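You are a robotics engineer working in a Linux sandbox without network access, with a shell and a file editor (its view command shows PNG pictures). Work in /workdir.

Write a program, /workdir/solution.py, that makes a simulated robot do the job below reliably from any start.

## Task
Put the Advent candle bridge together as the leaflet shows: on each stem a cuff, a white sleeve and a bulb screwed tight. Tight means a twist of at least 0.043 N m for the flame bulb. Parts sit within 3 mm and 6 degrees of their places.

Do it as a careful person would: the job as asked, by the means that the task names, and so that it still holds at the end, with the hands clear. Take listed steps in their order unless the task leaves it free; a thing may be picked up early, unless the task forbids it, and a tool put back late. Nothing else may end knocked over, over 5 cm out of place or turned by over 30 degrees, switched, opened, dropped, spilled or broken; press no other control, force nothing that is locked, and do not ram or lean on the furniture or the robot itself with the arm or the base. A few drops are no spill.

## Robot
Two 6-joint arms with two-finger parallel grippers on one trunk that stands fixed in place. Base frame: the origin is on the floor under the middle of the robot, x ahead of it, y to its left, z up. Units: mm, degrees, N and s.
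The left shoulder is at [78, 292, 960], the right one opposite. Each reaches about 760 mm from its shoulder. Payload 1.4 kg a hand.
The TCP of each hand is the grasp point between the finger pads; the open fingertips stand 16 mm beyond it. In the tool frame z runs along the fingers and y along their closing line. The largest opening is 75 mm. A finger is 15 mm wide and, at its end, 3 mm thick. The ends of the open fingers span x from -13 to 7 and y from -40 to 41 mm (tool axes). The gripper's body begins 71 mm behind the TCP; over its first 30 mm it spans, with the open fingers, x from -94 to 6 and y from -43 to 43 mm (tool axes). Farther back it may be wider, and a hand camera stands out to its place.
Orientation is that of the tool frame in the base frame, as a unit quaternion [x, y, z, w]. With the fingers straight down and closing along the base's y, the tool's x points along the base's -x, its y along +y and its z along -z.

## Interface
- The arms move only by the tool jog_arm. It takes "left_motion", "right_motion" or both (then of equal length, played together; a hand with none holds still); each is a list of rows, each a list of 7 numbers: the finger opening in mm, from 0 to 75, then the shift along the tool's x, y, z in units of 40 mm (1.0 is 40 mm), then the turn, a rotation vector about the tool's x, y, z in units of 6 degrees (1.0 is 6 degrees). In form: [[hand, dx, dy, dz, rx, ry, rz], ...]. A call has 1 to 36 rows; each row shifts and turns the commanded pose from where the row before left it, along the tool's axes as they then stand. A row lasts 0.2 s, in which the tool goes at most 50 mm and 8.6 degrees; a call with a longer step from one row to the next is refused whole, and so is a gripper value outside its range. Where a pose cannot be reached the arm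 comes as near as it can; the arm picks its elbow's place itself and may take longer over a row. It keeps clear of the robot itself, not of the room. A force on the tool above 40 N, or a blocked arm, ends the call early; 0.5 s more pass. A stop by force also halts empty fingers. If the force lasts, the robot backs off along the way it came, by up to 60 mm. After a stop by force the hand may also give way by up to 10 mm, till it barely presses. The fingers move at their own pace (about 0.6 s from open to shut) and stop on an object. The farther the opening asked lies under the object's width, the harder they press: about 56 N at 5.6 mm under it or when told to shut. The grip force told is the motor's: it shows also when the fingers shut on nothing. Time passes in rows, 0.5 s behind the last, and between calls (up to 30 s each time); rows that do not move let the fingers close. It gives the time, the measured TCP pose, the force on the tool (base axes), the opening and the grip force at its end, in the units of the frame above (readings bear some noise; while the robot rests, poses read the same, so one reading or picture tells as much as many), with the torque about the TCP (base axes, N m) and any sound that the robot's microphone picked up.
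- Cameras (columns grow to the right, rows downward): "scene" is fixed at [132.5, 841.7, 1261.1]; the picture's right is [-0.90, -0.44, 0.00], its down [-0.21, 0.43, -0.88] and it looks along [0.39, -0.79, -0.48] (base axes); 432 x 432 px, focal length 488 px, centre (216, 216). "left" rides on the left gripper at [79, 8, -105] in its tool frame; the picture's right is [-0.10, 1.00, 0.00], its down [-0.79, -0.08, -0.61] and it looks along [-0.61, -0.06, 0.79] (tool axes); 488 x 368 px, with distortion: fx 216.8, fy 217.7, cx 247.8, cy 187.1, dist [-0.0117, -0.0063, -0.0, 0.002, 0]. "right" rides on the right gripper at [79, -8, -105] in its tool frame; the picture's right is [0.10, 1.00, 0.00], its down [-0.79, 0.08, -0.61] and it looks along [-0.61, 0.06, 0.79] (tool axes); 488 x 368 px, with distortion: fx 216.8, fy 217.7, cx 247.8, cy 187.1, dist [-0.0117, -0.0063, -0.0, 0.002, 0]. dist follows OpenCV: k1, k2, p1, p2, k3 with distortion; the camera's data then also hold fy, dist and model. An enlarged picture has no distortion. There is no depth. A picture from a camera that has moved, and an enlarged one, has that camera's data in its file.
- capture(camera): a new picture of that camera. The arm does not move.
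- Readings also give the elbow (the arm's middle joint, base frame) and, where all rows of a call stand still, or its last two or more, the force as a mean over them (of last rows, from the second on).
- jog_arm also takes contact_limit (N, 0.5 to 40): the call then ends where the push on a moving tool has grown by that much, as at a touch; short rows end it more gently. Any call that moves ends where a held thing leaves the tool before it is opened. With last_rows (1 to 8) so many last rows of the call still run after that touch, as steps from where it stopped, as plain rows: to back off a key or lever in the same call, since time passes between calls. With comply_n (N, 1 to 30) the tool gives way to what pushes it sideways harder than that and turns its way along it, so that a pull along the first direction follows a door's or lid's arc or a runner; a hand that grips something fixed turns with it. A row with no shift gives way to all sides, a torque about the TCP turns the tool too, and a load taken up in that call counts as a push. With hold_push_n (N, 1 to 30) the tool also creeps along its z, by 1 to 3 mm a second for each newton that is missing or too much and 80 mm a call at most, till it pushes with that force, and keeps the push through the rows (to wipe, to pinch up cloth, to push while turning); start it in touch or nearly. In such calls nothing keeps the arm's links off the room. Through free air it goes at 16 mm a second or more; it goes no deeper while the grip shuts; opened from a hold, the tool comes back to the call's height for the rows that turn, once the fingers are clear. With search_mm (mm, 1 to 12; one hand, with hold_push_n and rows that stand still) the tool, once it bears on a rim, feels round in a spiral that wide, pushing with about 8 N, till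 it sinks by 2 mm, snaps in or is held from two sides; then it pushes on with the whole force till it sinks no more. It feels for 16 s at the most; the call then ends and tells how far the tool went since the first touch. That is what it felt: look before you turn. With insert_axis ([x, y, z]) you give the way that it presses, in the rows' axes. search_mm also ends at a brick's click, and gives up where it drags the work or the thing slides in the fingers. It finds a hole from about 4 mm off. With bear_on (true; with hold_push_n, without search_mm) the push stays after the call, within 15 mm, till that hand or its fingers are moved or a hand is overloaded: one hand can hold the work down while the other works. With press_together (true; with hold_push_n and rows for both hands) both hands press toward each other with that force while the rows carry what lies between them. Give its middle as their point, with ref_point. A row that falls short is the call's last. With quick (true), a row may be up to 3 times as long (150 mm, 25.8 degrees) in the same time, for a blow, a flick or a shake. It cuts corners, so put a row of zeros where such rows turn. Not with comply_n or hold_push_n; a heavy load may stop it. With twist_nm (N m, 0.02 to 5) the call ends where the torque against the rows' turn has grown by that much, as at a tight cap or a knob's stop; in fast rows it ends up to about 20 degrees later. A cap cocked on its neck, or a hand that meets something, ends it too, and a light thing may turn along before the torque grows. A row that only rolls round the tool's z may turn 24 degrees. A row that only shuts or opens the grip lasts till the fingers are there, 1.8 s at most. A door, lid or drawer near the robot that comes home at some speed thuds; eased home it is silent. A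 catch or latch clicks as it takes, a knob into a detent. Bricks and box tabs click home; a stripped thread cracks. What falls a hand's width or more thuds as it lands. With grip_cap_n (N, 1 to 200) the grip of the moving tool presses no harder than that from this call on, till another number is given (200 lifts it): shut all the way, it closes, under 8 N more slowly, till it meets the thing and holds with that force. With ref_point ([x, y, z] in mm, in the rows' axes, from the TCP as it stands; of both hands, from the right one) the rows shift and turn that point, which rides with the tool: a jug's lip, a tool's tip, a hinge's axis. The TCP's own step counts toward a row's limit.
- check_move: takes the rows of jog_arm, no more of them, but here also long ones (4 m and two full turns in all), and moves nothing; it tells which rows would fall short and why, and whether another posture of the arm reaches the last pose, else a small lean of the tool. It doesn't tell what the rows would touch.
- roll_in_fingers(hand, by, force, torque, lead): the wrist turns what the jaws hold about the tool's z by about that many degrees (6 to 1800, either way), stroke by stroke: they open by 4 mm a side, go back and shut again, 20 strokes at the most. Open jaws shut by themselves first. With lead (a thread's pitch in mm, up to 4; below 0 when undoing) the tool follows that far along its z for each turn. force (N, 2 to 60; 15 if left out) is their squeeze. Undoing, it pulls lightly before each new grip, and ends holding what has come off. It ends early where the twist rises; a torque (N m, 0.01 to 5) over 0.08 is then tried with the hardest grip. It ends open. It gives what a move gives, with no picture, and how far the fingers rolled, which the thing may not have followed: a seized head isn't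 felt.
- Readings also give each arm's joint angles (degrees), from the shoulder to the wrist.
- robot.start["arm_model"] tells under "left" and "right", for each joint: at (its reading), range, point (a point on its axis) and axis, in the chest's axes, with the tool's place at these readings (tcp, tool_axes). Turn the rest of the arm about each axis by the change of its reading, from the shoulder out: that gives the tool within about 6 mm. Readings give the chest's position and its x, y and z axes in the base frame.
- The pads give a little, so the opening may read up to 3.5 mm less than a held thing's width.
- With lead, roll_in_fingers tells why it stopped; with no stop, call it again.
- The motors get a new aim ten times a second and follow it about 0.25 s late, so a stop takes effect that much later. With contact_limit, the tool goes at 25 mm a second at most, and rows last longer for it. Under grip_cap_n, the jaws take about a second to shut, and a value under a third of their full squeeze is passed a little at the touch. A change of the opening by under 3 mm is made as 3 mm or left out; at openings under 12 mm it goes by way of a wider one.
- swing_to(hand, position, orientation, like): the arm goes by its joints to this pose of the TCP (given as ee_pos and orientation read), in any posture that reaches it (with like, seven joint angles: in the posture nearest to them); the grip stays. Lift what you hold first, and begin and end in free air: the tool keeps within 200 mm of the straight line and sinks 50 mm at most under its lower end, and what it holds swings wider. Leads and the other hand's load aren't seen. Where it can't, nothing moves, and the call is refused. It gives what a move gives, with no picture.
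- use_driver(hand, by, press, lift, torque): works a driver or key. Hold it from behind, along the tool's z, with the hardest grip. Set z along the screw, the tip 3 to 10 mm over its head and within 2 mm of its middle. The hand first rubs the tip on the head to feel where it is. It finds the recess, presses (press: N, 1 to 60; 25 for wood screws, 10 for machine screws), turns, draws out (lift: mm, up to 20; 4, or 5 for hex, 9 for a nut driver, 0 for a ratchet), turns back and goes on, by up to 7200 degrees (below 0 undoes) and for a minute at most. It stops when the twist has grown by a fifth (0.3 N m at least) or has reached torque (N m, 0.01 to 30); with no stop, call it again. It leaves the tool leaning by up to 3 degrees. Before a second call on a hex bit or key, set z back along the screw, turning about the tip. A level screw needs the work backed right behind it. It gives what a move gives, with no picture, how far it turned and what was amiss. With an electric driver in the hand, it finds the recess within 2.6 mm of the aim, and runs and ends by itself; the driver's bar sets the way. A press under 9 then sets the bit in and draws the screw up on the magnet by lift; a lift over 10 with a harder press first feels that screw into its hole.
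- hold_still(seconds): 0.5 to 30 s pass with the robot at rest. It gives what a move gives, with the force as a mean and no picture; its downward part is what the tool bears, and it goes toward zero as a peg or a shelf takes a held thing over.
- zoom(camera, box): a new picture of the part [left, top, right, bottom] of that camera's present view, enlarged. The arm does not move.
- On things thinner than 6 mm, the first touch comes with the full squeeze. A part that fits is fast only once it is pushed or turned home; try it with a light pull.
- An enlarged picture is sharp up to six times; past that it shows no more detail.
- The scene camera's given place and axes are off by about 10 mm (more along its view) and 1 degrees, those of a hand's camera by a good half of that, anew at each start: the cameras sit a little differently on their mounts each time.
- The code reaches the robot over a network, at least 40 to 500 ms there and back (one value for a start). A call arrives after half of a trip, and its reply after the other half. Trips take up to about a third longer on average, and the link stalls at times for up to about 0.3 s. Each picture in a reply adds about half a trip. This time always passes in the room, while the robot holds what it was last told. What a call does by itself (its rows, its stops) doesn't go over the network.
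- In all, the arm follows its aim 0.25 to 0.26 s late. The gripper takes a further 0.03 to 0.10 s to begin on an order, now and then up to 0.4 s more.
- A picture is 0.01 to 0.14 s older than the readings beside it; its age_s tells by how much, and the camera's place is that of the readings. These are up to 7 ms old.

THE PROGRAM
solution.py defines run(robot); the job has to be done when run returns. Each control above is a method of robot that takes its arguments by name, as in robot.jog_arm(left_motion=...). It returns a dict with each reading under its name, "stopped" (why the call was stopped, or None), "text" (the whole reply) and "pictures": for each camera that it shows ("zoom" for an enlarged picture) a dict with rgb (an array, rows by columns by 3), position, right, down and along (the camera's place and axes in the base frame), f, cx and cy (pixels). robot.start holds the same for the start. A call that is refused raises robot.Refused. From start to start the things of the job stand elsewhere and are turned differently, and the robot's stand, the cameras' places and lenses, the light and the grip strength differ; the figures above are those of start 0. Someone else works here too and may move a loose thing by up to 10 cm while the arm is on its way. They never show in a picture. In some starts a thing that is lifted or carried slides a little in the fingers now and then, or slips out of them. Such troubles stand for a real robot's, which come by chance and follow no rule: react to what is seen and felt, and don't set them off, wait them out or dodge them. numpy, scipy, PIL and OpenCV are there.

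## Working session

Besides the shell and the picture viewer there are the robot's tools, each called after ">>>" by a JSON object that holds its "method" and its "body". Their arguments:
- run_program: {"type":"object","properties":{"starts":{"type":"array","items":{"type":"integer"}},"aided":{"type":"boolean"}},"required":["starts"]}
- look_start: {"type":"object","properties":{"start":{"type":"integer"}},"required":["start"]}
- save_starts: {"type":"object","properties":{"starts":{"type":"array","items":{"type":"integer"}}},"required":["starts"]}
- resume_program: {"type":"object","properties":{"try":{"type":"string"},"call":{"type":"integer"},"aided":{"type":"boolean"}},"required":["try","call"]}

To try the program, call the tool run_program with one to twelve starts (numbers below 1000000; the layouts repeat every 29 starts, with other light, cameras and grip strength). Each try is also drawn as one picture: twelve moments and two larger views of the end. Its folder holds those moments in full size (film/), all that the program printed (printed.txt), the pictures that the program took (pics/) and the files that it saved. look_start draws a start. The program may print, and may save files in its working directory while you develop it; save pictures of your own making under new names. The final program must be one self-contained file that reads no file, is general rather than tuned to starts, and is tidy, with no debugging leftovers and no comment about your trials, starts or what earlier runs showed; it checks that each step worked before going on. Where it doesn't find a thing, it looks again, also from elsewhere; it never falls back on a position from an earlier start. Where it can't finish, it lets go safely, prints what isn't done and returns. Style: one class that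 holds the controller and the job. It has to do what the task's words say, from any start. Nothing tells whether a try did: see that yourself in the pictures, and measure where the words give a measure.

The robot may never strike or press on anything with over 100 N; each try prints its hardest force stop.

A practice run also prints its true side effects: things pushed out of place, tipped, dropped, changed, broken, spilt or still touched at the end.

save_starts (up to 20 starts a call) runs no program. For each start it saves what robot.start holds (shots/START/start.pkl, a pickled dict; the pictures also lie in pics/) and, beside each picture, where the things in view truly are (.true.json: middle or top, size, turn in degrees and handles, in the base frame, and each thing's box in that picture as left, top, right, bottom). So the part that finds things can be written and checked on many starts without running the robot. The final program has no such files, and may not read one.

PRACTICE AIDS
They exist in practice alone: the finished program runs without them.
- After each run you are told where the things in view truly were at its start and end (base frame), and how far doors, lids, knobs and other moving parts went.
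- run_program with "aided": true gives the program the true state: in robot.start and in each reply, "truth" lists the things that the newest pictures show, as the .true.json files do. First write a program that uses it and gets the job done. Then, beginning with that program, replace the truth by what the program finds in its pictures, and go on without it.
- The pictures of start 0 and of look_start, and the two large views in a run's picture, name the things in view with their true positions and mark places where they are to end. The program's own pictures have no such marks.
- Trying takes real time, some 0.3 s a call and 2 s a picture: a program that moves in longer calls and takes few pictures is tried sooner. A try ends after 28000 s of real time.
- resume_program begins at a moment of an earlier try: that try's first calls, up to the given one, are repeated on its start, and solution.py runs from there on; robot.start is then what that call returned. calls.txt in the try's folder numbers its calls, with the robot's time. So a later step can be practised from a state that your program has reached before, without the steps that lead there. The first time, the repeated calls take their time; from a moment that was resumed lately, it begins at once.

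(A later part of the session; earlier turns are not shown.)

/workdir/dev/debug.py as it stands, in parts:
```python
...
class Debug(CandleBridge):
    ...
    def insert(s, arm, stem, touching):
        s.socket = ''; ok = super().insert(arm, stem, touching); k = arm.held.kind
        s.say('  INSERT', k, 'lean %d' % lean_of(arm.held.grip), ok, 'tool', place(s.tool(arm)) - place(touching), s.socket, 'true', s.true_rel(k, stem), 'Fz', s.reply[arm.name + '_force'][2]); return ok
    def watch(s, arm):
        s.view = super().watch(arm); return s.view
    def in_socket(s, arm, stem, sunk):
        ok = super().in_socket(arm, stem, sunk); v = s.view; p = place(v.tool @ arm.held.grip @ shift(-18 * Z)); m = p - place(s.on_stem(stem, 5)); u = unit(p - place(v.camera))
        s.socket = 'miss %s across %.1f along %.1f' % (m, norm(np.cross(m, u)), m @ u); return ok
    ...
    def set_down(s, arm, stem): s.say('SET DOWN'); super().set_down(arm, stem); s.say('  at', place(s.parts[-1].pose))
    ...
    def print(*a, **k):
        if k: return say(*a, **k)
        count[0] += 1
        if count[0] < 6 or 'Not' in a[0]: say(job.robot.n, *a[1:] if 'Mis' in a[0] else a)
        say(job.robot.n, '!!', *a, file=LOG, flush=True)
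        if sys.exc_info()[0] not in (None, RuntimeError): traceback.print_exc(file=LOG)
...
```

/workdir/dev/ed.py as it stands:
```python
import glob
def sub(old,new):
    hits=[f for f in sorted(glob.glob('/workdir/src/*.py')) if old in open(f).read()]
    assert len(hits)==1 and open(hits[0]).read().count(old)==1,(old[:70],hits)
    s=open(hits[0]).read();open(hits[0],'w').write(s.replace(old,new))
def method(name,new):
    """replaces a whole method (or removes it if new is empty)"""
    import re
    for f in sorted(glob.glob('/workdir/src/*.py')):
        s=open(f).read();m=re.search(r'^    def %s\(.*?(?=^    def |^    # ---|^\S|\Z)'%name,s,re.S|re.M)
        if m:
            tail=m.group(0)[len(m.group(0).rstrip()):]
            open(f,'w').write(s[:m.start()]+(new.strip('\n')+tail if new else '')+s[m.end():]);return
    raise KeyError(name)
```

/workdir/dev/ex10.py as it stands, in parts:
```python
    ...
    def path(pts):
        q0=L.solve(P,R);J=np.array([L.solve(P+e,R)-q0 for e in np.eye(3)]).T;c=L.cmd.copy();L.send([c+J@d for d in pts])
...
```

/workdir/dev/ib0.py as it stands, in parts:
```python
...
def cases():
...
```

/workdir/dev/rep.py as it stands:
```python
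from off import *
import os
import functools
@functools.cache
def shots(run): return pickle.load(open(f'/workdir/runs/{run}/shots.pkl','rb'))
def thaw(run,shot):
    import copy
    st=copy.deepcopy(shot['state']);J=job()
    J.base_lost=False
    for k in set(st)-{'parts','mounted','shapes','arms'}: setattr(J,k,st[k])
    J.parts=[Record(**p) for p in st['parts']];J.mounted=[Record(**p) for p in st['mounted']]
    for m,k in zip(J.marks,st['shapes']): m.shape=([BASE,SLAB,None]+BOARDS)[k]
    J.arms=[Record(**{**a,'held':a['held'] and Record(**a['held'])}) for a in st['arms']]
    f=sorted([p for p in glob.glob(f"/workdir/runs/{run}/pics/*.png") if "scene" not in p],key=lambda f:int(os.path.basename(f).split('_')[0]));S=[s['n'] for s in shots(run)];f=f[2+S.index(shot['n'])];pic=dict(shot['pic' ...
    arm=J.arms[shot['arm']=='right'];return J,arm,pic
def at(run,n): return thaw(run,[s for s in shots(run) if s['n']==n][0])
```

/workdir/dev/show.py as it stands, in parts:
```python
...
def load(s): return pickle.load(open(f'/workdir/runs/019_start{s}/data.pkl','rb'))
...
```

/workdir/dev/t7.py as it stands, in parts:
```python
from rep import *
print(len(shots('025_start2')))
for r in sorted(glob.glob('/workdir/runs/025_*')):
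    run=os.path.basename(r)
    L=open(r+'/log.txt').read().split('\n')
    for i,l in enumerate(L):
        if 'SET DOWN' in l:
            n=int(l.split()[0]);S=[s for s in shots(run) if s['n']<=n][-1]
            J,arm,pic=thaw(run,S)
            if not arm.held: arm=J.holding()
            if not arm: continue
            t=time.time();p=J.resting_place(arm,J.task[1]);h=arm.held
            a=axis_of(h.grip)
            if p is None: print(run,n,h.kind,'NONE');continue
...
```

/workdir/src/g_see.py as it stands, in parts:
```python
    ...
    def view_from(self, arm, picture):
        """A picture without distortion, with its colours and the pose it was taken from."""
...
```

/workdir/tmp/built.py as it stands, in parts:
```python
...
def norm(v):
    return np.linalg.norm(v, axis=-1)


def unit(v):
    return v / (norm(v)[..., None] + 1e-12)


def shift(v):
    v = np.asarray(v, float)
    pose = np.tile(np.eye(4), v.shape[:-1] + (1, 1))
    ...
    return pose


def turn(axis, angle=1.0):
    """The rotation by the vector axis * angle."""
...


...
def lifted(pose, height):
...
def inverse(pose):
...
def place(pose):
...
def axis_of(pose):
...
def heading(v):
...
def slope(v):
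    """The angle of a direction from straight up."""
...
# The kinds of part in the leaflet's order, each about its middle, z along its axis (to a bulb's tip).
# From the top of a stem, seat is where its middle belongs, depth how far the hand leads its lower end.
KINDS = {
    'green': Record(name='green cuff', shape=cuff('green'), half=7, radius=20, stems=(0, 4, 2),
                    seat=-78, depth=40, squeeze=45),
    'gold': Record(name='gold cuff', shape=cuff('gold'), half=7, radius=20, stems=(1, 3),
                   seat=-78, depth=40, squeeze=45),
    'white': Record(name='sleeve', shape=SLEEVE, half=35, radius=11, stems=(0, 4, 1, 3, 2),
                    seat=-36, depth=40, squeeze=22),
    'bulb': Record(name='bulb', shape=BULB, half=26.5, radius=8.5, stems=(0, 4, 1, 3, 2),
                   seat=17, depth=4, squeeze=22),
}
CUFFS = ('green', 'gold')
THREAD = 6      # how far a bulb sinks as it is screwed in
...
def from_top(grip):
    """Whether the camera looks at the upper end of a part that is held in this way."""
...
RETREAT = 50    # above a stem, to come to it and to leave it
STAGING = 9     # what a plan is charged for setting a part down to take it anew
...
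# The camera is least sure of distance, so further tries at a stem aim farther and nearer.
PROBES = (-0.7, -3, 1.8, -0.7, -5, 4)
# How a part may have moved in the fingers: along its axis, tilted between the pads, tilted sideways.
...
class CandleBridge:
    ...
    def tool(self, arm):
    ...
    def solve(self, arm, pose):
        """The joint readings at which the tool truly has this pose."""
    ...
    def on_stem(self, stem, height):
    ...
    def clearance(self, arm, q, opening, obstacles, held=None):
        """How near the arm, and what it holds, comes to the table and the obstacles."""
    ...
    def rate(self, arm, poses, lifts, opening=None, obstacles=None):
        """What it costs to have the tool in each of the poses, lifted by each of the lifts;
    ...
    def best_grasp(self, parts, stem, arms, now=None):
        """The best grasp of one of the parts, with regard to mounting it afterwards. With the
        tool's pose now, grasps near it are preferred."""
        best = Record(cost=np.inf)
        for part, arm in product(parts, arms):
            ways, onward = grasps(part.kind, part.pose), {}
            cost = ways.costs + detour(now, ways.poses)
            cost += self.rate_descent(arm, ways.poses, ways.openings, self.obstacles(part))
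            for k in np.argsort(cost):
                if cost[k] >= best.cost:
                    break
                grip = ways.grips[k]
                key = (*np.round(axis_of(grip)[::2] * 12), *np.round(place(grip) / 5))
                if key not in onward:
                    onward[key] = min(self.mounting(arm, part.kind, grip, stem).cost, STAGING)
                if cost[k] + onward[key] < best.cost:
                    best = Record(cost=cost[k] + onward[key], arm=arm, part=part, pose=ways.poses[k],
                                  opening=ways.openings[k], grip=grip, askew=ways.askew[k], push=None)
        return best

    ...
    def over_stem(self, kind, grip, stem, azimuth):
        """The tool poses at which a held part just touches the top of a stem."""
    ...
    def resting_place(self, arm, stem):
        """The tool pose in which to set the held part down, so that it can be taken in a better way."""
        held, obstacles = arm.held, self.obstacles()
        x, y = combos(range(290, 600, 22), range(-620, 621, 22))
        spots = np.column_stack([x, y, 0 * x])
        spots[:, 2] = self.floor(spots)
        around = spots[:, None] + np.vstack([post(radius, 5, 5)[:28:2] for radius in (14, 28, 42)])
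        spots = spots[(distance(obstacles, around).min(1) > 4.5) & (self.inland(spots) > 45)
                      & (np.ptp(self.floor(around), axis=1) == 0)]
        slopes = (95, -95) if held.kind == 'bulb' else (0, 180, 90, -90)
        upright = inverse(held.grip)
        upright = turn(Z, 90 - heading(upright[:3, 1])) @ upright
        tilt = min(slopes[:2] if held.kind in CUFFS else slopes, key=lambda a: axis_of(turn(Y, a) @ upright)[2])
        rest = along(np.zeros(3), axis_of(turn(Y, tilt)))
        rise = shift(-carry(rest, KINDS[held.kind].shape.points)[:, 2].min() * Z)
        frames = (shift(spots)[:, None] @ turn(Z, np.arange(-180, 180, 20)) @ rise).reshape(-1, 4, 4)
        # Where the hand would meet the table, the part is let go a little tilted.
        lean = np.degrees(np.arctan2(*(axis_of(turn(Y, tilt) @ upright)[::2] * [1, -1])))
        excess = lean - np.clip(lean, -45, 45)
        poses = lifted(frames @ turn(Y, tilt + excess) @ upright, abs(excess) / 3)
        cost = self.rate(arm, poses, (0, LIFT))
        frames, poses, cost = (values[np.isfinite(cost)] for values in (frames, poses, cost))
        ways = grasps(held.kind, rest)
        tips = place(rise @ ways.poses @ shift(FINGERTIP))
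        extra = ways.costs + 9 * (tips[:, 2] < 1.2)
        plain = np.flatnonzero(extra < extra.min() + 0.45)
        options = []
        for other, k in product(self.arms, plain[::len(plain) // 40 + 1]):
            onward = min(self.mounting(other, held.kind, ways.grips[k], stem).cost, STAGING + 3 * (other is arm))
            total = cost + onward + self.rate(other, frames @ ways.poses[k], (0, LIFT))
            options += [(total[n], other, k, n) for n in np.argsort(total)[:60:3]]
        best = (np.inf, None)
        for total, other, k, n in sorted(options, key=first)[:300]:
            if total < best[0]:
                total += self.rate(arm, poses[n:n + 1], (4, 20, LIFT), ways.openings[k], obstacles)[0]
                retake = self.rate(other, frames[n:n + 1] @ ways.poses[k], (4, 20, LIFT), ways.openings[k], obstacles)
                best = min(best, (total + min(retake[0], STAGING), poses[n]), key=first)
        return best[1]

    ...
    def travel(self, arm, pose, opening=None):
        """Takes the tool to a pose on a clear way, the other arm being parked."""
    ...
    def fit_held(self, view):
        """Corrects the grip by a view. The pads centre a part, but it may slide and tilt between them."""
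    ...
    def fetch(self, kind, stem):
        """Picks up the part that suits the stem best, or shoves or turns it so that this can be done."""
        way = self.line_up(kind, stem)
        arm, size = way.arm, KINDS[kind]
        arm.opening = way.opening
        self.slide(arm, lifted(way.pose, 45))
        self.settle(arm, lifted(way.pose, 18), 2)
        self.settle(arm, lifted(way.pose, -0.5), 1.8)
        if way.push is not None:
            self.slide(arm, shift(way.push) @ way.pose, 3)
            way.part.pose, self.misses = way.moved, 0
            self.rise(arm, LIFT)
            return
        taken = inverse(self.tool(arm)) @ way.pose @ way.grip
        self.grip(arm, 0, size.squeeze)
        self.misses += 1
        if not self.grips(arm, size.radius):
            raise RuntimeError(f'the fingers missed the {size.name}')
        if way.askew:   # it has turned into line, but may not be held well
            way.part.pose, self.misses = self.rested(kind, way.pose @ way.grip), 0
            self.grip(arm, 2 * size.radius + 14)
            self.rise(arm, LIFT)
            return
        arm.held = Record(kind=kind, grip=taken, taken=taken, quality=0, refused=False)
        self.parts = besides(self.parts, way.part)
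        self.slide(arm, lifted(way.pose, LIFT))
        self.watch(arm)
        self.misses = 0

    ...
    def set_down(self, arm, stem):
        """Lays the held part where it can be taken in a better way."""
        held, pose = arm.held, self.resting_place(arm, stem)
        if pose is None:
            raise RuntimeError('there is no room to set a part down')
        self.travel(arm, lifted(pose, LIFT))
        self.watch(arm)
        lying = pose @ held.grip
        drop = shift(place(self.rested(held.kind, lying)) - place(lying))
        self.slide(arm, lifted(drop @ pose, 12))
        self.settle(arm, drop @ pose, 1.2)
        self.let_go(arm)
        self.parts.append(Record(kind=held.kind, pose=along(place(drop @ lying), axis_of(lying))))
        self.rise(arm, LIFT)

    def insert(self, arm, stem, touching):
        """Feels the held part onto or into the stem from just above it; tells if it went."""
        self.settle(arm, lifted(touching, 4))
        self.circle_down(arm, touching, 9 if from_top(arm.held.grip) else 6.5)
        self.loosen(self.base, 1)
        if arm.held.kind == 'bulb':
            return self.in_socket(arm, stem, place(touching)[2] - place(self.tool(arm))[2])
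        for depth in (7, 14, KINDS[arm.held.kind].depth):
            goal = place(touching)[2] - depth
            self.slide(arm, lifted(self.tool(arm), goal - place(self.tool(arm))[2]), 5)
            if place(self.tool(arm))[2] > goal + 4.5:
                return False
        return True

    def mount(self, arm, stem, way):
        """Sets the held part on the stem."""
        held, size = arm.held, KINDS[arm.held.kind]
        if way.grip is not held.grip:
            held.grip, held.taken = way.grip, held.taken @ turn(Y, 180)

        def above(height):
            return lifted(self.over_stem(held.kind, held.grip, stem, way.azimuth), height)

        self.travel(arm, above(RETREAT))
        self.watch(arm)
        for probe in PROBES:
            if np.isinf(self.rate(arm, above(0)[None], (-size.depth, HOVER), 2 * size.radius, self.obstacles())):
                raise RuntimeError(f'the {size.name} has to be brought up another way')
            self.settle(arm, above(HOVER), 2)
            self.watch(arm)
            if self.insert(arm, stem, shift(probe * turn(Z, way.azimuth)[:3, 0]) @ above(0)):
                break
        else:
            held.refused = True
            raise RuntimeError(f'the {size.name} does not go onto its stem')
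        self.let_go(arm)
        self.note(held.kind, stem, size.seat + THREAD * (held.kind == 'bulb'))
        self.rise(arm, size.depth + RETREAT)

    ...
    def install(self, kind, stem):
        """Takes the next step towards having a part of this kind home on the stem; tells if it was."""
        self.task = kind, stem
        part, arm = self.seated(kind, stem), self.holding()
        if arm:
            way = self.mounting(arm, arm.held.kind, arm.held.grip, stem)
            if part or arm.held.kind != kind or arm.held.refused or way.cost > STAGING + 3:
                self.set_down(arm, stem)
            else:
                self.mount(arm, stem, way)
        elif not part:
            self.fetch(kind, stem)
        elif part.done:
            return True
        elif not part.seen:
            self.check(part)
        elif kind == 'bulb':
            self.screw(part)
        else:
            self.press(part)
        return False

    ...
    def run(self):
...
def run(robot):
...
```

View /workdir/tmp/o.png

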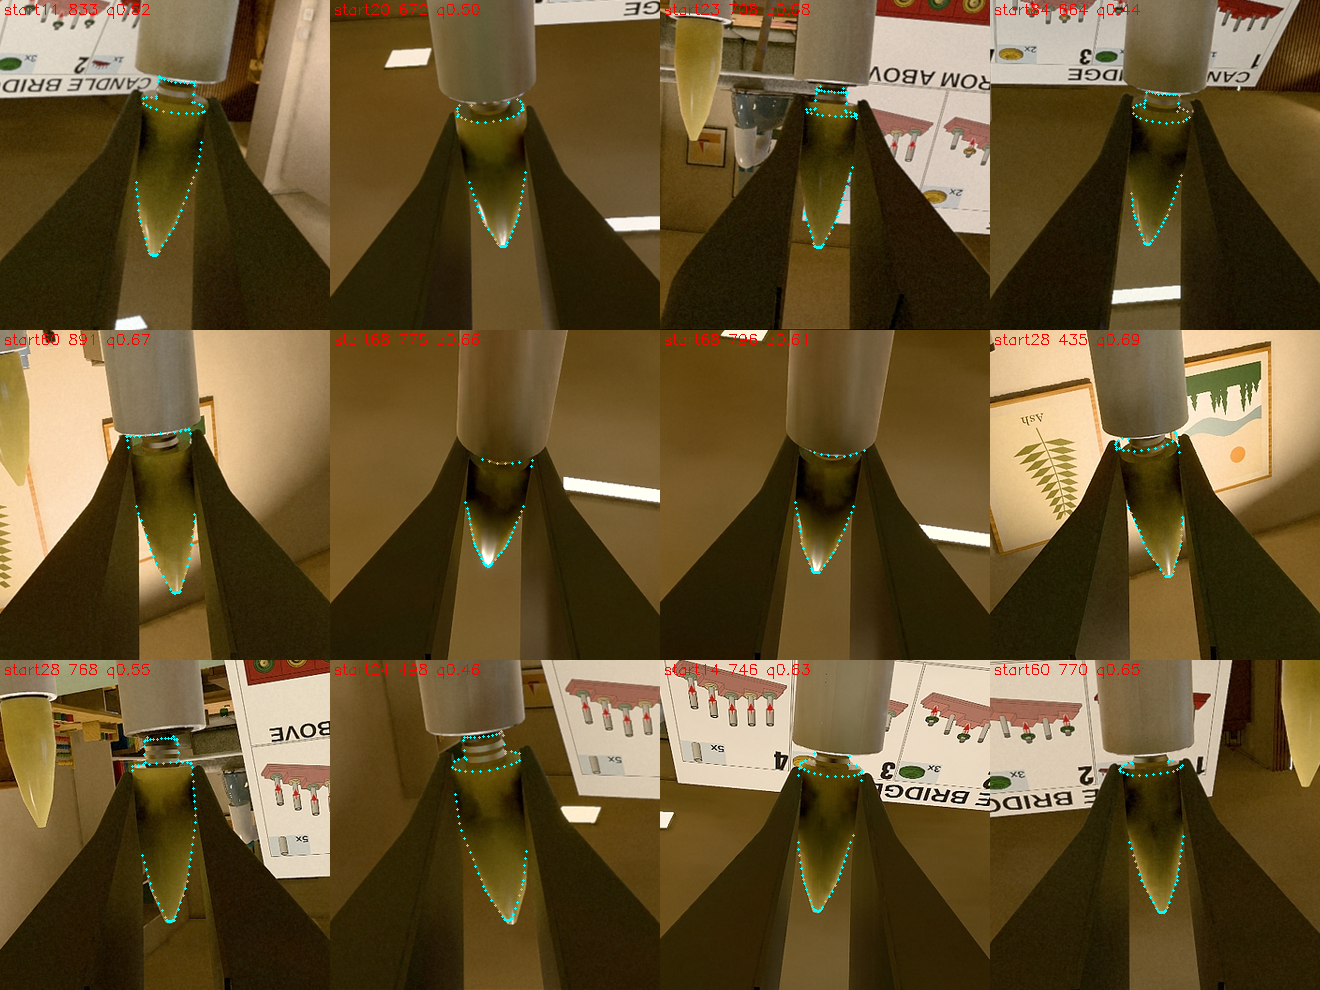

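```bash
cd /workdir/dev && export OMP_NUM_THREADS=1 && cat > ib2.py <<'E'
from ib0 import *
C=list(cases())
G=[c for c in C if c.lean>=0]
for c in G:
    R=turn(Z,-c.az)[:3,:3];c.m=R@c.miss;c.t=R@c.true;c.tl=R@c.tool
    J,arm,pic=at(c.run,c.n);v=J.view_from(arm,pic);J.fit_held(v);h=arm.held
    P=v.tool@h.grip;p=place(P@shift(-18*Z));u=unit(p-place(v.camera));s=unit(np.cross(Z,u));w=np.cross(u,s)
    c.c=np.array([c.miss@u,c.miss@s,c.miss@w]);c.ax=R@axis_of(P)*57.3
    tip=place(P@shift(26*Z))-place(J.on_stem(c.stem,49));ut=unit(place(P@shift(26*Z))-place(v.camera));st=unit(np.cross(Z,ut));c.tip=np.array([tip@ut,tip@st,tip@np.cross(ut,st)])
pickle.dump([vars(c) for c in G],open('../tmp/ib2.pkl','wb'))
E
time python ib2.py; cat > ib3.py <<'E'
from ib0 import *
G=[Record(**c) for c in pickle.load(open('../tmp/ib2.pkl','rb'))]
good=lambda c: c.true[2]<=24 and norm(c.true[:2])<3
A=[c for c in G if good(c)]
for k in ('c','ax','tip','tl'): print(k,np.mean([getattr(c,k) for c in A],0),np.std([getattr(c,k) for c in A],0),np.percentile([getattr(c,k) for c in A],[3,97],axis=0).round(1).tolist())
for c in G:
    if not good(c) and c.tl[2]<-3: print(c.run[2:],c.n,c.lean,'FELL' if c.fell else '    ','sunk %.1f'%-c.tl[2],'c',c.c.round(1),'ax',c.ax[:2].round(1),'tip',c.tip.round(1),'true',c.t.round(0),c.tilt)
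E
python ib3.py
```

```text
c [-0.22  0.05 -1.19] [1.78 0.3  1.08] [[-2.8, -0.5, -3.9], [4.3, 0.6, 1.2]]
ax [-2.47 -0.1  57.19] [2.55 0.47 0.24] [[-8.2, -1.3, 56.7], [0.8, 0.7, 57.3]]
tip [-2.15 -0.05 -0.16] [2.35 0.35 0.6 ] [[-6.6, -0.7, -1.0], [2.8, 0.5, 1.5]]
tl [-0.36 -0.07 -5.02] [1.38 0.65 0.7 ] [[-2.7, -1.1, -6.2], [1.7, 1.1, -3.5]]
6_start14 704 72      sunk 4.0 c [-0.6  0.8  1.5] ax [-1.6 -0.7] tip [-1.3  0.2  2.2] true [ 3.  1. 26.] 7
6_start14 737 72      sunk 3.1 c [-1.1  0.8  1.3] ax [-2.7 -1. ] tip [-2.5  0.1  2.6] true [ 3.  1. 26.] 9
6_start14 746 74      sunk 3.5 c [ 6.  -0.9 -1.4] ax [0.8 0.3] tip [ 5.9 -0.7 -3.3] true [12. -0. 25.] 6
6_start17 735 56      sunk 3.4 c [0.5 1.  1.7] ax [-1.9 -3. ] tip [-0.6 -1.1  1.9] true [ 2.  1. 25.] 3
6_start22 430 76      sunk 6.2 c [-1.2 -0.1 -0.6] ax [1.  1.2] tip [-0.7  0.8 -0.6] true [ 0. -1. 25.] 6
7_start23 506 86      sunk 3.2 c [ 1.8 -0.9 -0.4] ax [-3.  -1.1] tip [ 0.  -1.9  0.8] true [-0. -2. 25.] 2
7_start24 498 72 FELL sunk 5.1 c [1.5 1.4 1.1] ax [0.4 1.4] tip [1.9 2.6 0.4] true [-0.  2. 25.] 3
7_start28 435 77 FELL sunk 5.6 c [ 0.6 -0.5 -2.6] ax [-2.4  2.4] tip [-1.8  1.2 -1.6] true [ 4.  1. 25.] 5
7_start28 768 55 FELL sunk 3.5 c [-0.4 -1.6  2.1] ax [-2.7 -3. ] tip [-1.5 -4.1  2.5] true [ 1. -4. 26.] 4
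7_start60 770 72      sunk 4.0 c [ 5.8  0.2 -1.8] ax [-0.5  1. ] tip [ 4.7  0.9 -3.1] true [11. -1. 25.] 7
7_start84 530 94      sunk 3.1 c [-0.  -0.9  1.5] ax [0.5 1.6] tip [0.6 0.3 1.2] true [-0.  0. 25.] 3
real	0m53.321s
user	0m52.825s
sys	0m0.302s
```

```bash
cd /workdir/dev && export OMP_NUM_THREADS=1 && sed -i 's/^G=\[c for c in C if c.lean>=0\]/G=C/' ib2.py && python ib2.py && cat > ib3.py <<'E'
from ib0 import *
C=[Record(**c) for c in pickle.load(open('../tmp/ib2.pkl','rb'))]
good=lambda c: c.true[2]<=24 and norm(c.true[:2])<3
G=[c for c in C if c.lean>=0]
for t,s in product((1.3,1.5,1.7,1.9),(3,3.3,3.6)):
    f=lambda c: norm(c.tip[1:])<t and -c.tl[2]>s
    print(t,s,'FP',[(c.run[2:],c.n,c.fell) for c in G if f(c) and not good(c)],'FN',sum(good(c) and not f(c) for c in G),'of',sum(map(good,G)))
print([ (c.tip[1:].round(1).tolist(),c.tilt,c.q) for c in G if good(c) and norm(c.tip[1:])>1.3])
print('from top')
for c in C:
    if c.lean<0: print(c.run[2:],c.n,c.lean,int(c.said),'good' if good(c) else 'BAD ','q',c.q,'sunk %.1f'%-c.tl[2],'c',c.c.round(1),'ax',c.ax[:2].round(1),'tip',c.tip.round(1),'true',c.t.round(0),c.tilt)
E
python ib3.py
```

```text
1.3 3 FP [('6_start22', 430, False), ('7_start84', 530, False)] FN 5 of 100
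1.3 3.3 FP [('6_start22', 430, False)] FN 6 of 100
1.3 3.6 FP [('6_start22', 430, False)] FN 7 of 100
1.5 3 FP [('6_start22', 430, False), ('7_start84', 530, False)] FN 5 of 100
1.5 3.3 FP [('6_start22', 430, False)] FN 6 of 100
1.5 3.6 FP [('6_start22', 430, False)] FN 7 of 100
1.7 3 FP [('6_start22', 430, False), ('7_start84', 530, False)] FN 4 of 100
1.7 3.3 FP [('6_start22', 430, False)] FN 5 of 100
1.7 3.6 FP [('6_start22', 430, False)] FN 6 of 100
1.9 3 FP [('6_start22', 430, False), ('7_start84', 530, False)] FN 4 of 100
1.9 3.3 FP [('6_start22', 430, False)] FN 5 of 100
1.9 3.6 FP [('6_start22', 430, False)] FN 6 of 100
[([0.2, 1.5], 0, 0.51), ([0.1, -1.6], 0, 0.57), ([-1.0, 1.7], 6, 0.46), ([-1.6, 2.6], 7, 0.68), ([0.3, 2.0], 6, 0.58)]
from top
6_start12 529 -58 1 good q 0.6 sunk 2.8 c [-0.6 -0.1 -1.6] ax [-2.7 -1.5] tip [0.4 0.3 0.5] true [-0.  1. 23.] 0
6_start12 614 -65 0 good q 0.65 sunk 1.6 c [-4.  -0.1 -3.2] ax [-3.7  0.3] tip [-2.9  0.1 -0.1] true [-0. -0. 23.] 0
6_start12 624 -64 1 good q 0.7 sunk 3.6 c [-0.4  0.1 -0.6] ax [-0.6 -0.1] tip [-0.3  0.2 -0.1] true [-0. -0. 23.] 0
6_start14 600 -51 1 good q 0.63 sunk 2.2 c [-2.   0.2 -0.2] ax [-0.3  0.2] tip [-2.  -0.   0.2] true [ 1.  1. 23.] 0
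6_start15 814 -61 1 good q 0.66 sunk 2.9 c [-1.3  0.1 -0.1] ax [-0.2  0.2] tip [-1.2 -0.1  0.2] true [ 0.  0. 23.] 0
6_start16 704 -51 1 good q 0.7 sunk 2.6 c [-1.2  0.  -0.3] ax [-0.2  0.1] tip [-1.2 -0.1 -0. ] true [ 0.  0. 23.] 0
6_start16 793 -62 1 good q 0.63 sunk 2.5 c [-1.5 -0.1 -0.4] ax [-0.3 -0. ] tip [-1.4 -0.   0.1] true [ 0.  0. 23.] 0
6_start17 613 -54 0 good q 0.49 sunk 0.9 c [-5.5  0.3 -2.9] ax [2.3 0.3] tip [-6.7  0.3 -3.8] true [ 2. -0. 23.] 7
6_start17 624 -57 0 BAD  q 0.45 sunk -5.3 c [-6.9 -1.4  0.8] ax [-6.  -0.2] tip [-4.8 -1.9  5.9] true [-5.  2. 26.] 2
6_start17 634 -53 0 good q 0.64 sunk 1.6 c [-5.7  0.4 -2.4] ax [-2.8  0.1] tip [-5.1 -0.1  0.3] true [ 1. -0. 23.] 0
6_start17 647 -50 0 BAD  q 0.6 sunk -2.1 c [-6.3 -3.4  7.3] ax [6.9 0.1] tip [-7.8 -2.8  3.2] true [-5.  3. 26.] 6
6_start17 657 -53 0 BAD  q 0.53 sunk 1.4 c [ 6.4 -1.  11.1] ax [ 2.5 -1. ] tip [ 7.  -0.1  8.6] true [-14.  -1.  17.] 4
6_start17 667 -54 0 good q 0.64 sunk 1.1 c [-5.8  0.2 -2.2] ax [-2.1 -0.3] tip [-5.4  0.2  0.1] true [-0. -0. 23.] 0
6_start17 913 -57 1 good q 0.65 sunk 0.9 c [-2.2 -0.1 -0.1] ax [-0.2  0.2] tip [-2.1 -0.3  0.4] true [ 0.  0. 23.] 0
6_start20 509 -46 1 good q 0.78 sunk 3.2 c [-0.5 -0.1  0. ] ax [-0.1  0.1] tip [-0.4 -0.1  0.2] true [ 1. -0. 23.] 0
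6_start21 518 -60 1 good q 0.72 sunk 2.0 c [-1.4  0.1 -0.1] ax [-0.2  0.1] tip [-1.3  0.1  0.2] true [-0. -1. 23.] 0
6_start21 688 -42 1 good q 0.71 sunk 0.3 c [-3.3  0.6 -0.2] ax [0. 0.] tip [-3.3  0.6  0. ] true [-0.  0. 23.] 0
6_start22 513 -51 1 good q 0.71 sunk 3.0 c [-0.9  0.4 -0.2] ax [-0.3 -0.1] tip [-0.8  0.4  0.1] true [ 1.  1. 23.] 0
6_start22 596 -53 1 good q 0.68 sunk 6.1 c [-0.1 -0.6  0.2] ax [-0.5 -0. ] tip [ 0.1 -0.6  0.6] true [ 1.  0. 23.] 0
6_start8 519 -62 1 good q 0.61 sunk -0.7 c [-1.1 -0.3  0.3] ax [-0.7 -0.5] tip [-0.7 -0.   0.9] true [ 0. -0. 23.] 0
7_start23 598 -51 1 good q 0.63 sunk 2.4 c [-1.6 -0.1 -0.4] ax [0. 0.] tip [-1.6 -0.2 -0.3] true [-0.  1. 23.] 0
7_start24 649 -45 1 good q 0.72 sunk 3.0 c [-0.6  0.4 -0.5] ax [ 0.  -0.1] tip [-0.7  0.4 -0.4] true [-0.  0. 23.] 0
7_start24 813 -61 1 good q 0.67 sunk 2.0 c [-1.5 -0.1 -0.1] ax [-0.2  0. ] tip [-1.3 -0.2  0.3] true [ 0.  0. 23.] 0
7_start25 756 -56 1 good q 0.65 sunk 3.6 c [-0.3  0.  -0.3] ax [-0.2  0.1] tip [-0.2 -0.1 -0.1] true [ 0.  0. 23.] 0
7_start27 602 -64 1 good q 0.64 sunk 4.9 c [-0.9  0.  -0. ] ax [-0.7  0.1] tip [-0.6  0.   0.5] true [ 1.  0. 23.] 0
7_start58 632 -57 1 good q 0.59 sunk 6.5 c [ 0.3 -0.  -0.2] ax [-0.5 -0. ] tip [0.5 0.  0. ] true [ 0. -0. 23.] 0
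7_start58 726 -56 0 good q 0.64 sunk -2.6 c [-8.7  0.1 -3.1] ax [-2.6 -0.4] tip [-8.  -0.   0.1] true [-0. -0. 23.] 0
7_start58 739 -51 0 BAD  q 0.52 sunk -5.3 c [-4.2 -2.7 11.8] ax [ 9.1 -0.3] tip [-6.1 -1.5  6.4] true [-11.   1.  26.] 5
7_start58 749 -53 0 BAD  q 0.56 sunk -6.1 c [-3.4 -1.7  9.6] ax [9.4 0.3] tip [-5.9 -0.9  4. ] true [-7.  1. 25.] 7
7_start58 756 -49 0 BAD  q 0.54 sunk -3.8 c [-4.8 -2.5 10. ] ax [12.9  1.2] tip [-8.5 -1.8  1.9] true [-7.  1. 25.] 9
7_start58 766 -54 0 BAD  q 0.58 sunk 0.9 c [ 7.  -4.8  9.9] ax [ 3.6 -1.7] tip [ 7.  -3.4  6.4] true [-15.   2.  17.] 6
7_start58 778 -57 0 BAD  q 0.5 sunk -7.4 c [-12.6  -2.5  -0. ] ax [-1.1 -1.3] tip [-11.9  -1.6   3. ] true [-5.  2. 26.] 6
7_start59 508 -61 1 good q 0.7 sunk 4.7 c [-0.8  0.   0. ] ax [-0.4  0. ] tip [-0.6  0.   0.3] true [ 1. -0. 23.] 0
7_start68 654 -56 1 good q 0.67 sunk 3.5 c [-0.4  0.1 -0.2] ax [-0.3  0.1] tip [-0.3  0.   0.1] true [ 0. -0. 23.] 0
7_start76 516 -49 1 good q 0.7 sunk 6.2 c [ 1.  -0.3  0. ] ax [-0.9 -0.4] tip [ 1.3 -0.3  0.6] true [-0.  0. 23.] 0
7_start76 598 -58 1 good q 0.6 sunk 2.9 c [-0.6  0.2 -0.4] ax [-0.5  0.4] tip [-0.5 -0.2  0. ] true [-0.  0. 23.] 0
7_start76 776 -58 1 good q 0.63 sunk 3.9 c [-2.4  0.1 -0.1] ax [0.1 0.2] tip [-2.5 -0.1  0.1] true [ 0.  0. 23.] 0
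7_start84 874 -47 1 good q 0.74 sunk 4.1 c [-0.5 -0.2  0.4] ax [-0.5  0.2] tip [-0.4 -0.1  0.8] true [ 0.  0. 23.] 0
```

```bash
cd /workdir/dev && export OMP_NUM_THREADS=1 && grep -n "def rested" -A14 ../src/g_see.py; grep -n "def floor" -A12 ../src/g_see.py; cat > t8.py <<'E'
from rep import *
J,arm,pic=at('027_start65',401)
h=arm.held
v=J.view_from(arm,pic);J.fit_held(v)
def tr(f,e,a):
    if f.f_code.co_name!='resting_place': return None
    if e=='return':
        L=f.f_locals;print('spots',len(L['spots']),'tilt',L['tilt'],'lean',L['lean'],'poses',len(L['poses']),'options',len(L['options']),sorted(o[0] for o in L['options'])[:3])
        P=L['poses'][:2000:100];q=J.solve(arm,lifted(P,4));print(J.clearance(arm,q,35,L['obstacles']))
    return tr
sys.settrace(tr);J.resting_place(arm,2);sys.settrace(None)
E
python t8.py
```

```text
127:    def rested(self, kind, pose):
128-        """The pose, lifted or lowered till the part rests on what is under it."""
129-        points = carry(pose, KINDS[kind].shape.points)
130-        return shift((self.floor(points) - points[:, 2]).max() * Z) @ pose
131-
132-    def fit_part(self, views, kind, pose, sway):
133-        """Fits a loose part that rests near the pose, its axis within about sway degrees."""
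134-        body = KINDS[kind].shape
135-        near = [(KINDS[part.kind].shape, part.pose) for part in self.parts
136-                if 15 < norm(place(part.pose) - place(pose)) < 120]
137-        hiding = [self.in_the_way(view) + [(other, inverse(view.camera) @ at) for other, at in near] for view in views]
138-
139-        def scenes(x):
140-            return [(view, [(body, inverse(view.camera) @ stirred(pose, x))] + others, [0])
141-                    for view, others in zip(views, hiding)]
118:    def floor(self, points):
119-        """The height of the table, the board or the base's step under the points."""
120-        height = np.full(points.shape[:-1], TABLE)
121-        for mark in [mark for mark in self.marks if mark.shape]:
122-            local = abs(carry(inverse(self.pose_of(mark)), points)[..., :2])
123-            for corner in [solid.corners.max(0) for solid in mark.shape.solids if len(solid.corners) == 8]:
124-                height[(local < corner[:2] - 0.7).all(-1)] = TABLE + corner[2]
125-        return height
126-
127-    def rested(self, kind, pose):
128-        """The pose, lifted or lowered till the part rests on what is under it."""
129-        points = carry(pose, KINDS[kind].shape.points)
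130-        return shift((self.floor(points) - points[:, 2]).max() * Z) @ pose
spots 155 tilt 90 lean -42.695650666210945 poses 428 options 1520 [1.0208102581363077, 1.027150436124368, 1.036573767227665]
[-77.1  -39.14 -20.8  -16.58  -8.58]
```

```bash
cd /workdir && export OMP_NUM_THREADS=1 && cp -r src tmp/src_v4 && cat > tmp/e6.py <<'E'
import sys; sys.path.insert(0,'/workdir/dev')
from ed import *
sub('''        slopes = (95, -95) if held.kind == 'bulb' else (0, 180, 90, -90)
        upright = inverse(held.grip)
        upright = turn(Z, 90 - heading(upright[:3, 1])) @ upright
        tilt = min(slopes[:2] if held.kind in CUFFS else slopes, key=lambda a: axis_of(turn(Y, a) @ upright)[2])
''','''        upright = inverse(held.grip)
        upright = turn(Z, 90 - heading(upright[:3, 1])) @ upright
        # Where the hand would meet the table, the part is let go a little tilted.
        fingers = axis_of(turn(Y, KINDS[held.kind].rests) @ upright)
        leans = np.degrees(np.arctan2(fingers[:, 0], -fingers[:, 2]))
        tilt, excess = min(zip(KINDS[held.kind].rests, leans - np.clip(leans, -30, 45)), key=lambda way: abs(way[1]))
''')
sub('''        # Where the hand would meet the table, the part is let go a little tilted.
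        lean = np.degrees(np.arctan2(*(axis_of(turn(Y, tilt) @ upright)[::2] * [1, -1])))
        excess = lean - np.clip(lean, -45, 45)
''','')
sub('''        best = (np.inf, None)
        for total, other, k, n in''','''        best = (np.inf, held.origin)
        for total, other, k, n in''')
sub('''"""The tool pose in which to set the held part down, so that it can be taken in a better way."""''',
'''"""The tool pose in which to set the held part down, so that it can be taken in a better way;
        failing that, the one in which it was taken."""''')
sub('''        if pose is None:
            raise RuntimeError('there is no room to set a part down')
''','')
sub("arm.held = Record(kind=kind, grip=taken, taken=taken, quality=0, refused=False)","arm.held = Record(kind=kind, grip=taken, taken=taken, origin=way.pose, quality=0, refused=False)")
sub('''# From the top of a stem, seat is where its middle belongs, depth how far the hand leads its lower end.
''','''# From the top of a stem, seat is where its middle belongs, depth how far the hand leads its lower end.
# It rests on the table with its axis at these slopes.
''')
sub('''stems=(0, 4, 2),
                    seat=-78, depth=40, squeeze=45),''','''stems=(0, 4, 2),
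                    seat=-78, depth=40, squeeze=45, rests=(0, 180)),''')
sub('''stems=(1, 3),
                   seat=-78, depth=40, squeeze=45),''','''stems=(1, 3),
                   seat=-78, depth=40, squeeze=45, rests=(0, 180)),''')
sub("seat=-36, depth=40, squeeze=22),","seat=-36, depth=40, squeeze=22, rests=(0, 180, 90, -90)),")
sub("seat=17, depth=4, squeeze=22),","seat=17, depth=4, squeeze=22, rests=(95, -95)),")
method('mounting','''
    def mounting(self, arm, kind, grip, stem, height=RETREAT):
        """The best way to set a held part on a stem, coming from that height: its cost, the
        azimuth, and the grip with the right end up."""
        size, azimuth, obstacles = KINDS[kind], np.arange(-180.0, 180, 6), self.obstacles()
        ways = []
        for end in [grip] if kind == 'bulb' else [grip, grip @ turn(Y, 180)]:
            poses = lifted(self.over_stem(kind, end, stem, azimuth), -size.depth)
            cost = np.maximum(self.rate(arm, poses, (0, size.depth + height), 2 * size.radius + 12, obstacles),
                              self.rate(arm, poses, (0, size.depth), 2 * size.radius, obstacles))
            if kind == 'bulb' and from_top(end):    # its sinking in is then harder to make out
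                cost += 1.5 + max(slope(-axis_of(end)) - 62, 0) / 5
            ways.append(Record(cost=cost.min(), azimuth=azimuth[cost.argmin()], grip=end, height=height))
        return min(ways, key=lambda way: way.cost)
''')
sub("self.travel(arm, above(RETREAT))","self.travel(arm, above(way.height))")
sub('''            way = self.mounting(arm, arm.held.kind, arm.held.grip, stem)
            if part or arm.held.kind != kind or arm.held.refused or way.cost > STAGING + 3:
                self.set_down(arm, stem)
''','''            ways = (self.mounting(arm, arm.held.kind, arm.held.grip, stem, RETREAT / k) for k in (1, 2))
            way = next((way for way in ways if way.cost < STAGING + 3), None)
            if part or arm.held.kind != kind or arm.held.refused or not way:
                self.set_down(arm, stem)
''')
method('in_socket','''
    def in_socket(self, arm, stem, touching):
        """Whether the held bulb stands in its socket: its tip shows where it then has to be and, unless
        the camera looks down on it, the tool has sunk well below the pose of the first touch."""
        view, held, size = self.watch(arm), arm.held, KINDS['bulb']
        tip = place(view.tool @ held.grip @ shift(size.half * Z))
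        miss = tip - place(self.on_stem(stem, size.seat + THREAD + size.half))
        if norm(np.cross(miss, unit(tip - place(view.camera)))) > 1.5:
            return False
        return held.quality > 0.47 if from_top(held.grip) else place(touching)[2] - place(self.tool(arm))[2] > 3.4
''')
sub("return self.in_socket(arm, stem, place(touching)[2] - place(self.tool(arm))[2])","return self.in_socket(arm, stem, touching)")
sub("PROBES = (-0.7, -3, 1.8, -0.7, -5, 4)","PROBES = (-0.7, -3, 1.8, -0.7, -5.5, 4, -8)")
E
python tmp/e6.py && sed -i 's/def in_socket(s, arm, stem, sunk)/def in_socket(s, arm, stem, touching)/; s/super().in_socket(arm, stem, sunk)/super().in_socket(arm, stem, touching)/' dev/debug.py && cd dev && sed -i "s/a\['held'\] and Record(\*\*a\['held'\])/a['held'] and Record(**{'origin':None,**a['held']})/" rep.py && cat > t8.py <<'E'
from rep import *
J,arm,pic=at('027_start65',401)
h=arm.held
v=J.view_from(arm,pic);J.fit_held(v)
print(J.mounting(arm,'white',h.grip,2,25).cost, J.resting_place(arm,2))
E
python t8.py; sed -i "s/'\/workdir\/runs\/025_\*'/'\/workdir\/runs\/02[567]_*'/" t7.py; timeout 500 python t7.py | cut -c1-170 | awk '!s[$1 $3 $5]++'
```

```text
1.3797157320829636 [[  -0.12    0.98    0.13  312.54]
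 [   0.7     0.17   -0.7  -159.79]
 [  -0.71    0.01   -0.71  794.06]
 [   0.      0.      0.      1.  ]]
192
025_start1 629 bulb griplean 145 tool [354.66 139.19 758.92] slope 45 part slope 101 z 750.3 4.1 | was 632     held 0.82 [-0.5  0.1 14.2] lean 145.9 side -0.1 taken [-1.6
025_start1 892 bulb griplean 141 tool [ 352.9  -153.49  757.82] slope 45 part slope 96 z 748.8 4.1 | was 896     held 0.71 [ 3.5 -0.5  9.8] lean 138.9 side -0.8 taken [ 2
025_start1 918 bulb NONE
025_start1 1034 bulb griplean 140 tool [ 350.16 -145.46  756.26] slope 45 part slope 96 z 748.5 4.0 | was 1038     held 0.63 [-0.9 -0.3 13.5] lean 136.6 side -0.2 taken [
025_start10 714 bulb griplean 140 tool [416.16 337.56 764.99] slope 45 part slope 95 z 756.3 3.6 | was 717     held 0.8 [-2.4  0.2 16.1] lean 142.9 side -0.5 taken [-3.  
025_start18 810 bulb griplean -120 tool [421.55 351.91 764.97] slope 25 part slope 95 z 756.3 2.8 | was 813     held 0.89 [ 1.1 -0.6 10.5] lean -120.0 side -0.5 taken [-0
025_start2 911 bulb griplean -39 tool [356.93 174.17 767.26] slope 45 part slope 84 z 751.9 5.0 | was 911 !! Trying again: there is no room to set a part down
025_start26 570 bulb griplean 125 tool [ 377.2  -370.82  766.1 ] slope 30 part slope 95 z 756.3 3.7 | was 574     held 0.87 [-1.1  0.3 12.3] lean 126.0 side -0.6 taken [-
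025_start26 838 bulb griplean 141 tool [ 333.1  -192.34  757.25] slope 45 part slope 97 z 748.9 4.8 | was 842     held 0.82 [-1.1 -0.  12.6] lean 140.7 side -0.7 taken [-
025_start3 799 bulb griplean 125 tool [ 328.6  -152.51  757.1 ] slope 30 part slope 95 z 748.3 4.2 | was 803     held 0.83 [-1.7  0.  11.8] lean 125.7 side 0.3 taken [-2.
025_start5 252 white griplean 19 tool [375.91 218.62 795.63] slope 19 part slope 0 z 775.0 5.2 | was 255     held 0.66 [ 2.8  0.  25. ] lean 9.8 side -0.8 taken [ 2.5  0.
025_start5 763 bulb griplean 136 tool [334.93 514.83 757.31] slope 41 part slope 95 z 748.3 4.6 | was 768     held 0.73 [-1.2 -0.1 14.5] lean 141.7 side -0.5 taken [-1.9 
025_start6 1136 bulb griplean 131 tool [ 350.52 -107.03  756.75] slope 36 part slope 95 z 748.3 4.9 | was 1140     held 0.73 [-0.5 -0.4 12.8] lean 128.8 side 0.4 taken [-
025_start7 283 white griplean 10 tool [ 310.85 -136.92  798.79] slope 11 part slope 0 z 775.0 5.8 | was 286     held 0.62 [ 3.1  0.  23.5] lean 9.5 side -0.6 taken [ 3.4 
025_start7 849 bulb griplean 140 tool [374.09 274.46 756.37] slope 45 part slope 96 z 748.5 5.1 | was 853     held 0.8 [ 0.7  0.1 12.2] lean 140.1 side -0.2 taken [-0.5  
026_start11 680 bulb griplean -51 tool [ 291.06 -209.29  764.8 ] slope 44 part slope 95 z 756.3 5.1 | was 684     look 1 0.88 159 stray [ 1.1 -0.5 -0.7] base [397.5  75. 
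026_start11 798 bulb griplean 134 tool [ 351.45 -426.59  755.85] slope 39 part slope 95 z 748.3 4.7 | was 801     look 1 0.79 394 stray [-1.3 -0.1  0.2] base [395.8  73.7
026_start12 695 bulb griplean 140 tool [ 391.58 -154.14  765.03] slope 45 part slope 96 z 756.6 4.9 | was 699     look 1 0.81 240 stray [-0.9  0.1  0.2] base [418.4  70. 
026_start12 812 bulb griplean 137 tool [375.44 405.91 764.92] slope 42 part slope 95 z 756.3 4.9 | was 816     look 1 0.89 348 stray [-0.3 -1.3  0.5] base [418.4  69.5  5
026_start14 747 bulb griplean 72 tool [ 310.38 -468.6   756.74] slope 22 part slope 95 z 748.3 4.3 | was 751     look 1 0.87 6 stray [ 0.2 -0.2  0.4] base [463.4  50.4 -7
026_start17 668 bulb griplean -51 tool [ 334.08 -179.63  757.31] slope 43 part slope 95 z 748.3 4.4 | was 671     look 1 0.85 327 stray [0.1 0.7 1.1] base [412.1 -29.2 -6
026_start20 748 bulb griplean 140 tool [ 329.17 -150.59  755.52] slope 45 part slope 96 z 748.5 5.2 | was 752     look 1 0.89 277 stray [0.1 0.5 0.5] base [416.9  13.6 -7
026_start21 769 bulb griplean 145 tool [348.71 166.29 758.72] slope 45 part slope 100 z 750.1 4.1 | was 773     look 1 0.96 27 stray [ 0.1 -0.3 -0. ] base [433.   32.5  7
026_start21 991 bulb griplean 131 tool [358.2  515.34 756.84] slope 37 part slope 95 z 748.3 4.1 | was 994     look 0 0.0 0 stray [0. 0. 0.] base [432.4  33.8  72. ]
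026_start22 675 bulb griplean 146 tool [331.38 207.91 759.28] slope 45 part slope 101 z 750.4 5.3 | was 679     look 1 0.91 337 stray [ 0.2 -0.6  0. ] base [410.9  93.9  
026_start22 780 bulb griplean 148 tool [ 371.22 -152.23  767.32] slope 45 part slope 103 z 759.0 5.3 | was 784     look 1 0.86 188 stray [0.2 0.8 0.2] base [414.8  93.9  
026_start4 779 bulb griplean -47 tool [ 379.23 -202.98  765.24] slope 45 part slope 92 z 757.1 4.8 | was 783     look 0 0.0 0 stray [ 0.  0. -0.] base [ 414.3   84.7 -119
026_start8 690 bulb griplean -108 tool [ 358.47 -461.1   763.84] slope 14 part slope 95 z 756.3 2.7 | was 693     look 1 0.78 181 stray [ 0.2 -1.6 -0.5] base [ 388.5 -186
026_start8 797 bulb griplean 141 tool [395.4  274.18 755.76] slope 45 part slope 97 z 748.8 5.0 | was 801     look 1 0.95 38 stray [-0.4  0.6  0.5] base [ 390.8 -184.9   
027_start23 668 bulb griplean -93 tool [ 401.   -308.81  764.62] slope 2 part slope 95 z 756.3 3.6 | was 671     look 1 0.76 3 stray [ 0. -0. -0.] base [421.6 -33.1 -55.8
027_start23 785 bulb griplean -61 tool [ 334.01 -463.08  757.82] slope 34 part slope 95 z 748.3 5.0 | was 789     look 1 0.92 273 stray [-1.   0.6  0.9] base [420.6 -33.4
027_start27 784 bulb griplean 123 tool [ 376.77 -368.11  766.  ] slope 29 part slope 95 z 756.3 4.8 | was 788     look 1 0.87 123 stray [-1.  -0.5  0.7] base [406.1  -6.1
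027_start58 779 bulb griplean -54 tool [ 314.25 -141.67  757.43] slope 41 part slope 95 z 748.3 4.9 | was 782     look 1 0.85 302 stray [-0.7 -0.2 -0. ] base [400.1  21.7
027_start59 573 bulb griplean 145 tool [ 348.92 -426.97  758.85] slope 45 part slope 101 z 750.2 3.7 | was 576     look 1 0.9 178 stray [-0.4 -0.6  1. ] base [ 433.8   47
027_start59 685 bulb griplean 130 tool [ 352.22 -151.66  757.74] slope 35 part slope 95 z 748.3 4.2 | was 689     look 1 0.85 292 stray [-0.3  0.2 -0.7] base [439.9  48. 
027_start59 816 bulb griplean 141 tool [ 352.31 -150.21  756.98] slope 45 part slope 97 z 748.9 4.2 | was 820     look 1 0.83 247 stray [-0.2 -0.7 -0.5] base [ 442.3   48
027_start60 211 gold griplean 10 tool [311.33  61.78 756.83] slope 10 part slope 0 z 747.0 5.0 | was 215     look 1 0.87 290 stray [0.1 0.4 0.8] base [480.5  89.4  64.1]
027_start60 771 bulb griplean 72 tool [356.69 265.63 757.25] slope 22 part slope 95 z 748.3 4.2 | was 774     look 1 0.8 208 stray [-1.3 -0.2  0.1] base [479.4  88.1  64.
027_start65 401 white griplean 49 tool [ 312.28 -157.11  795.54] slope 45 part slope 4 z 776.5 5.6 | was 401 !! Mishap: there is no room to set a part down
027_start65 446 white
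```

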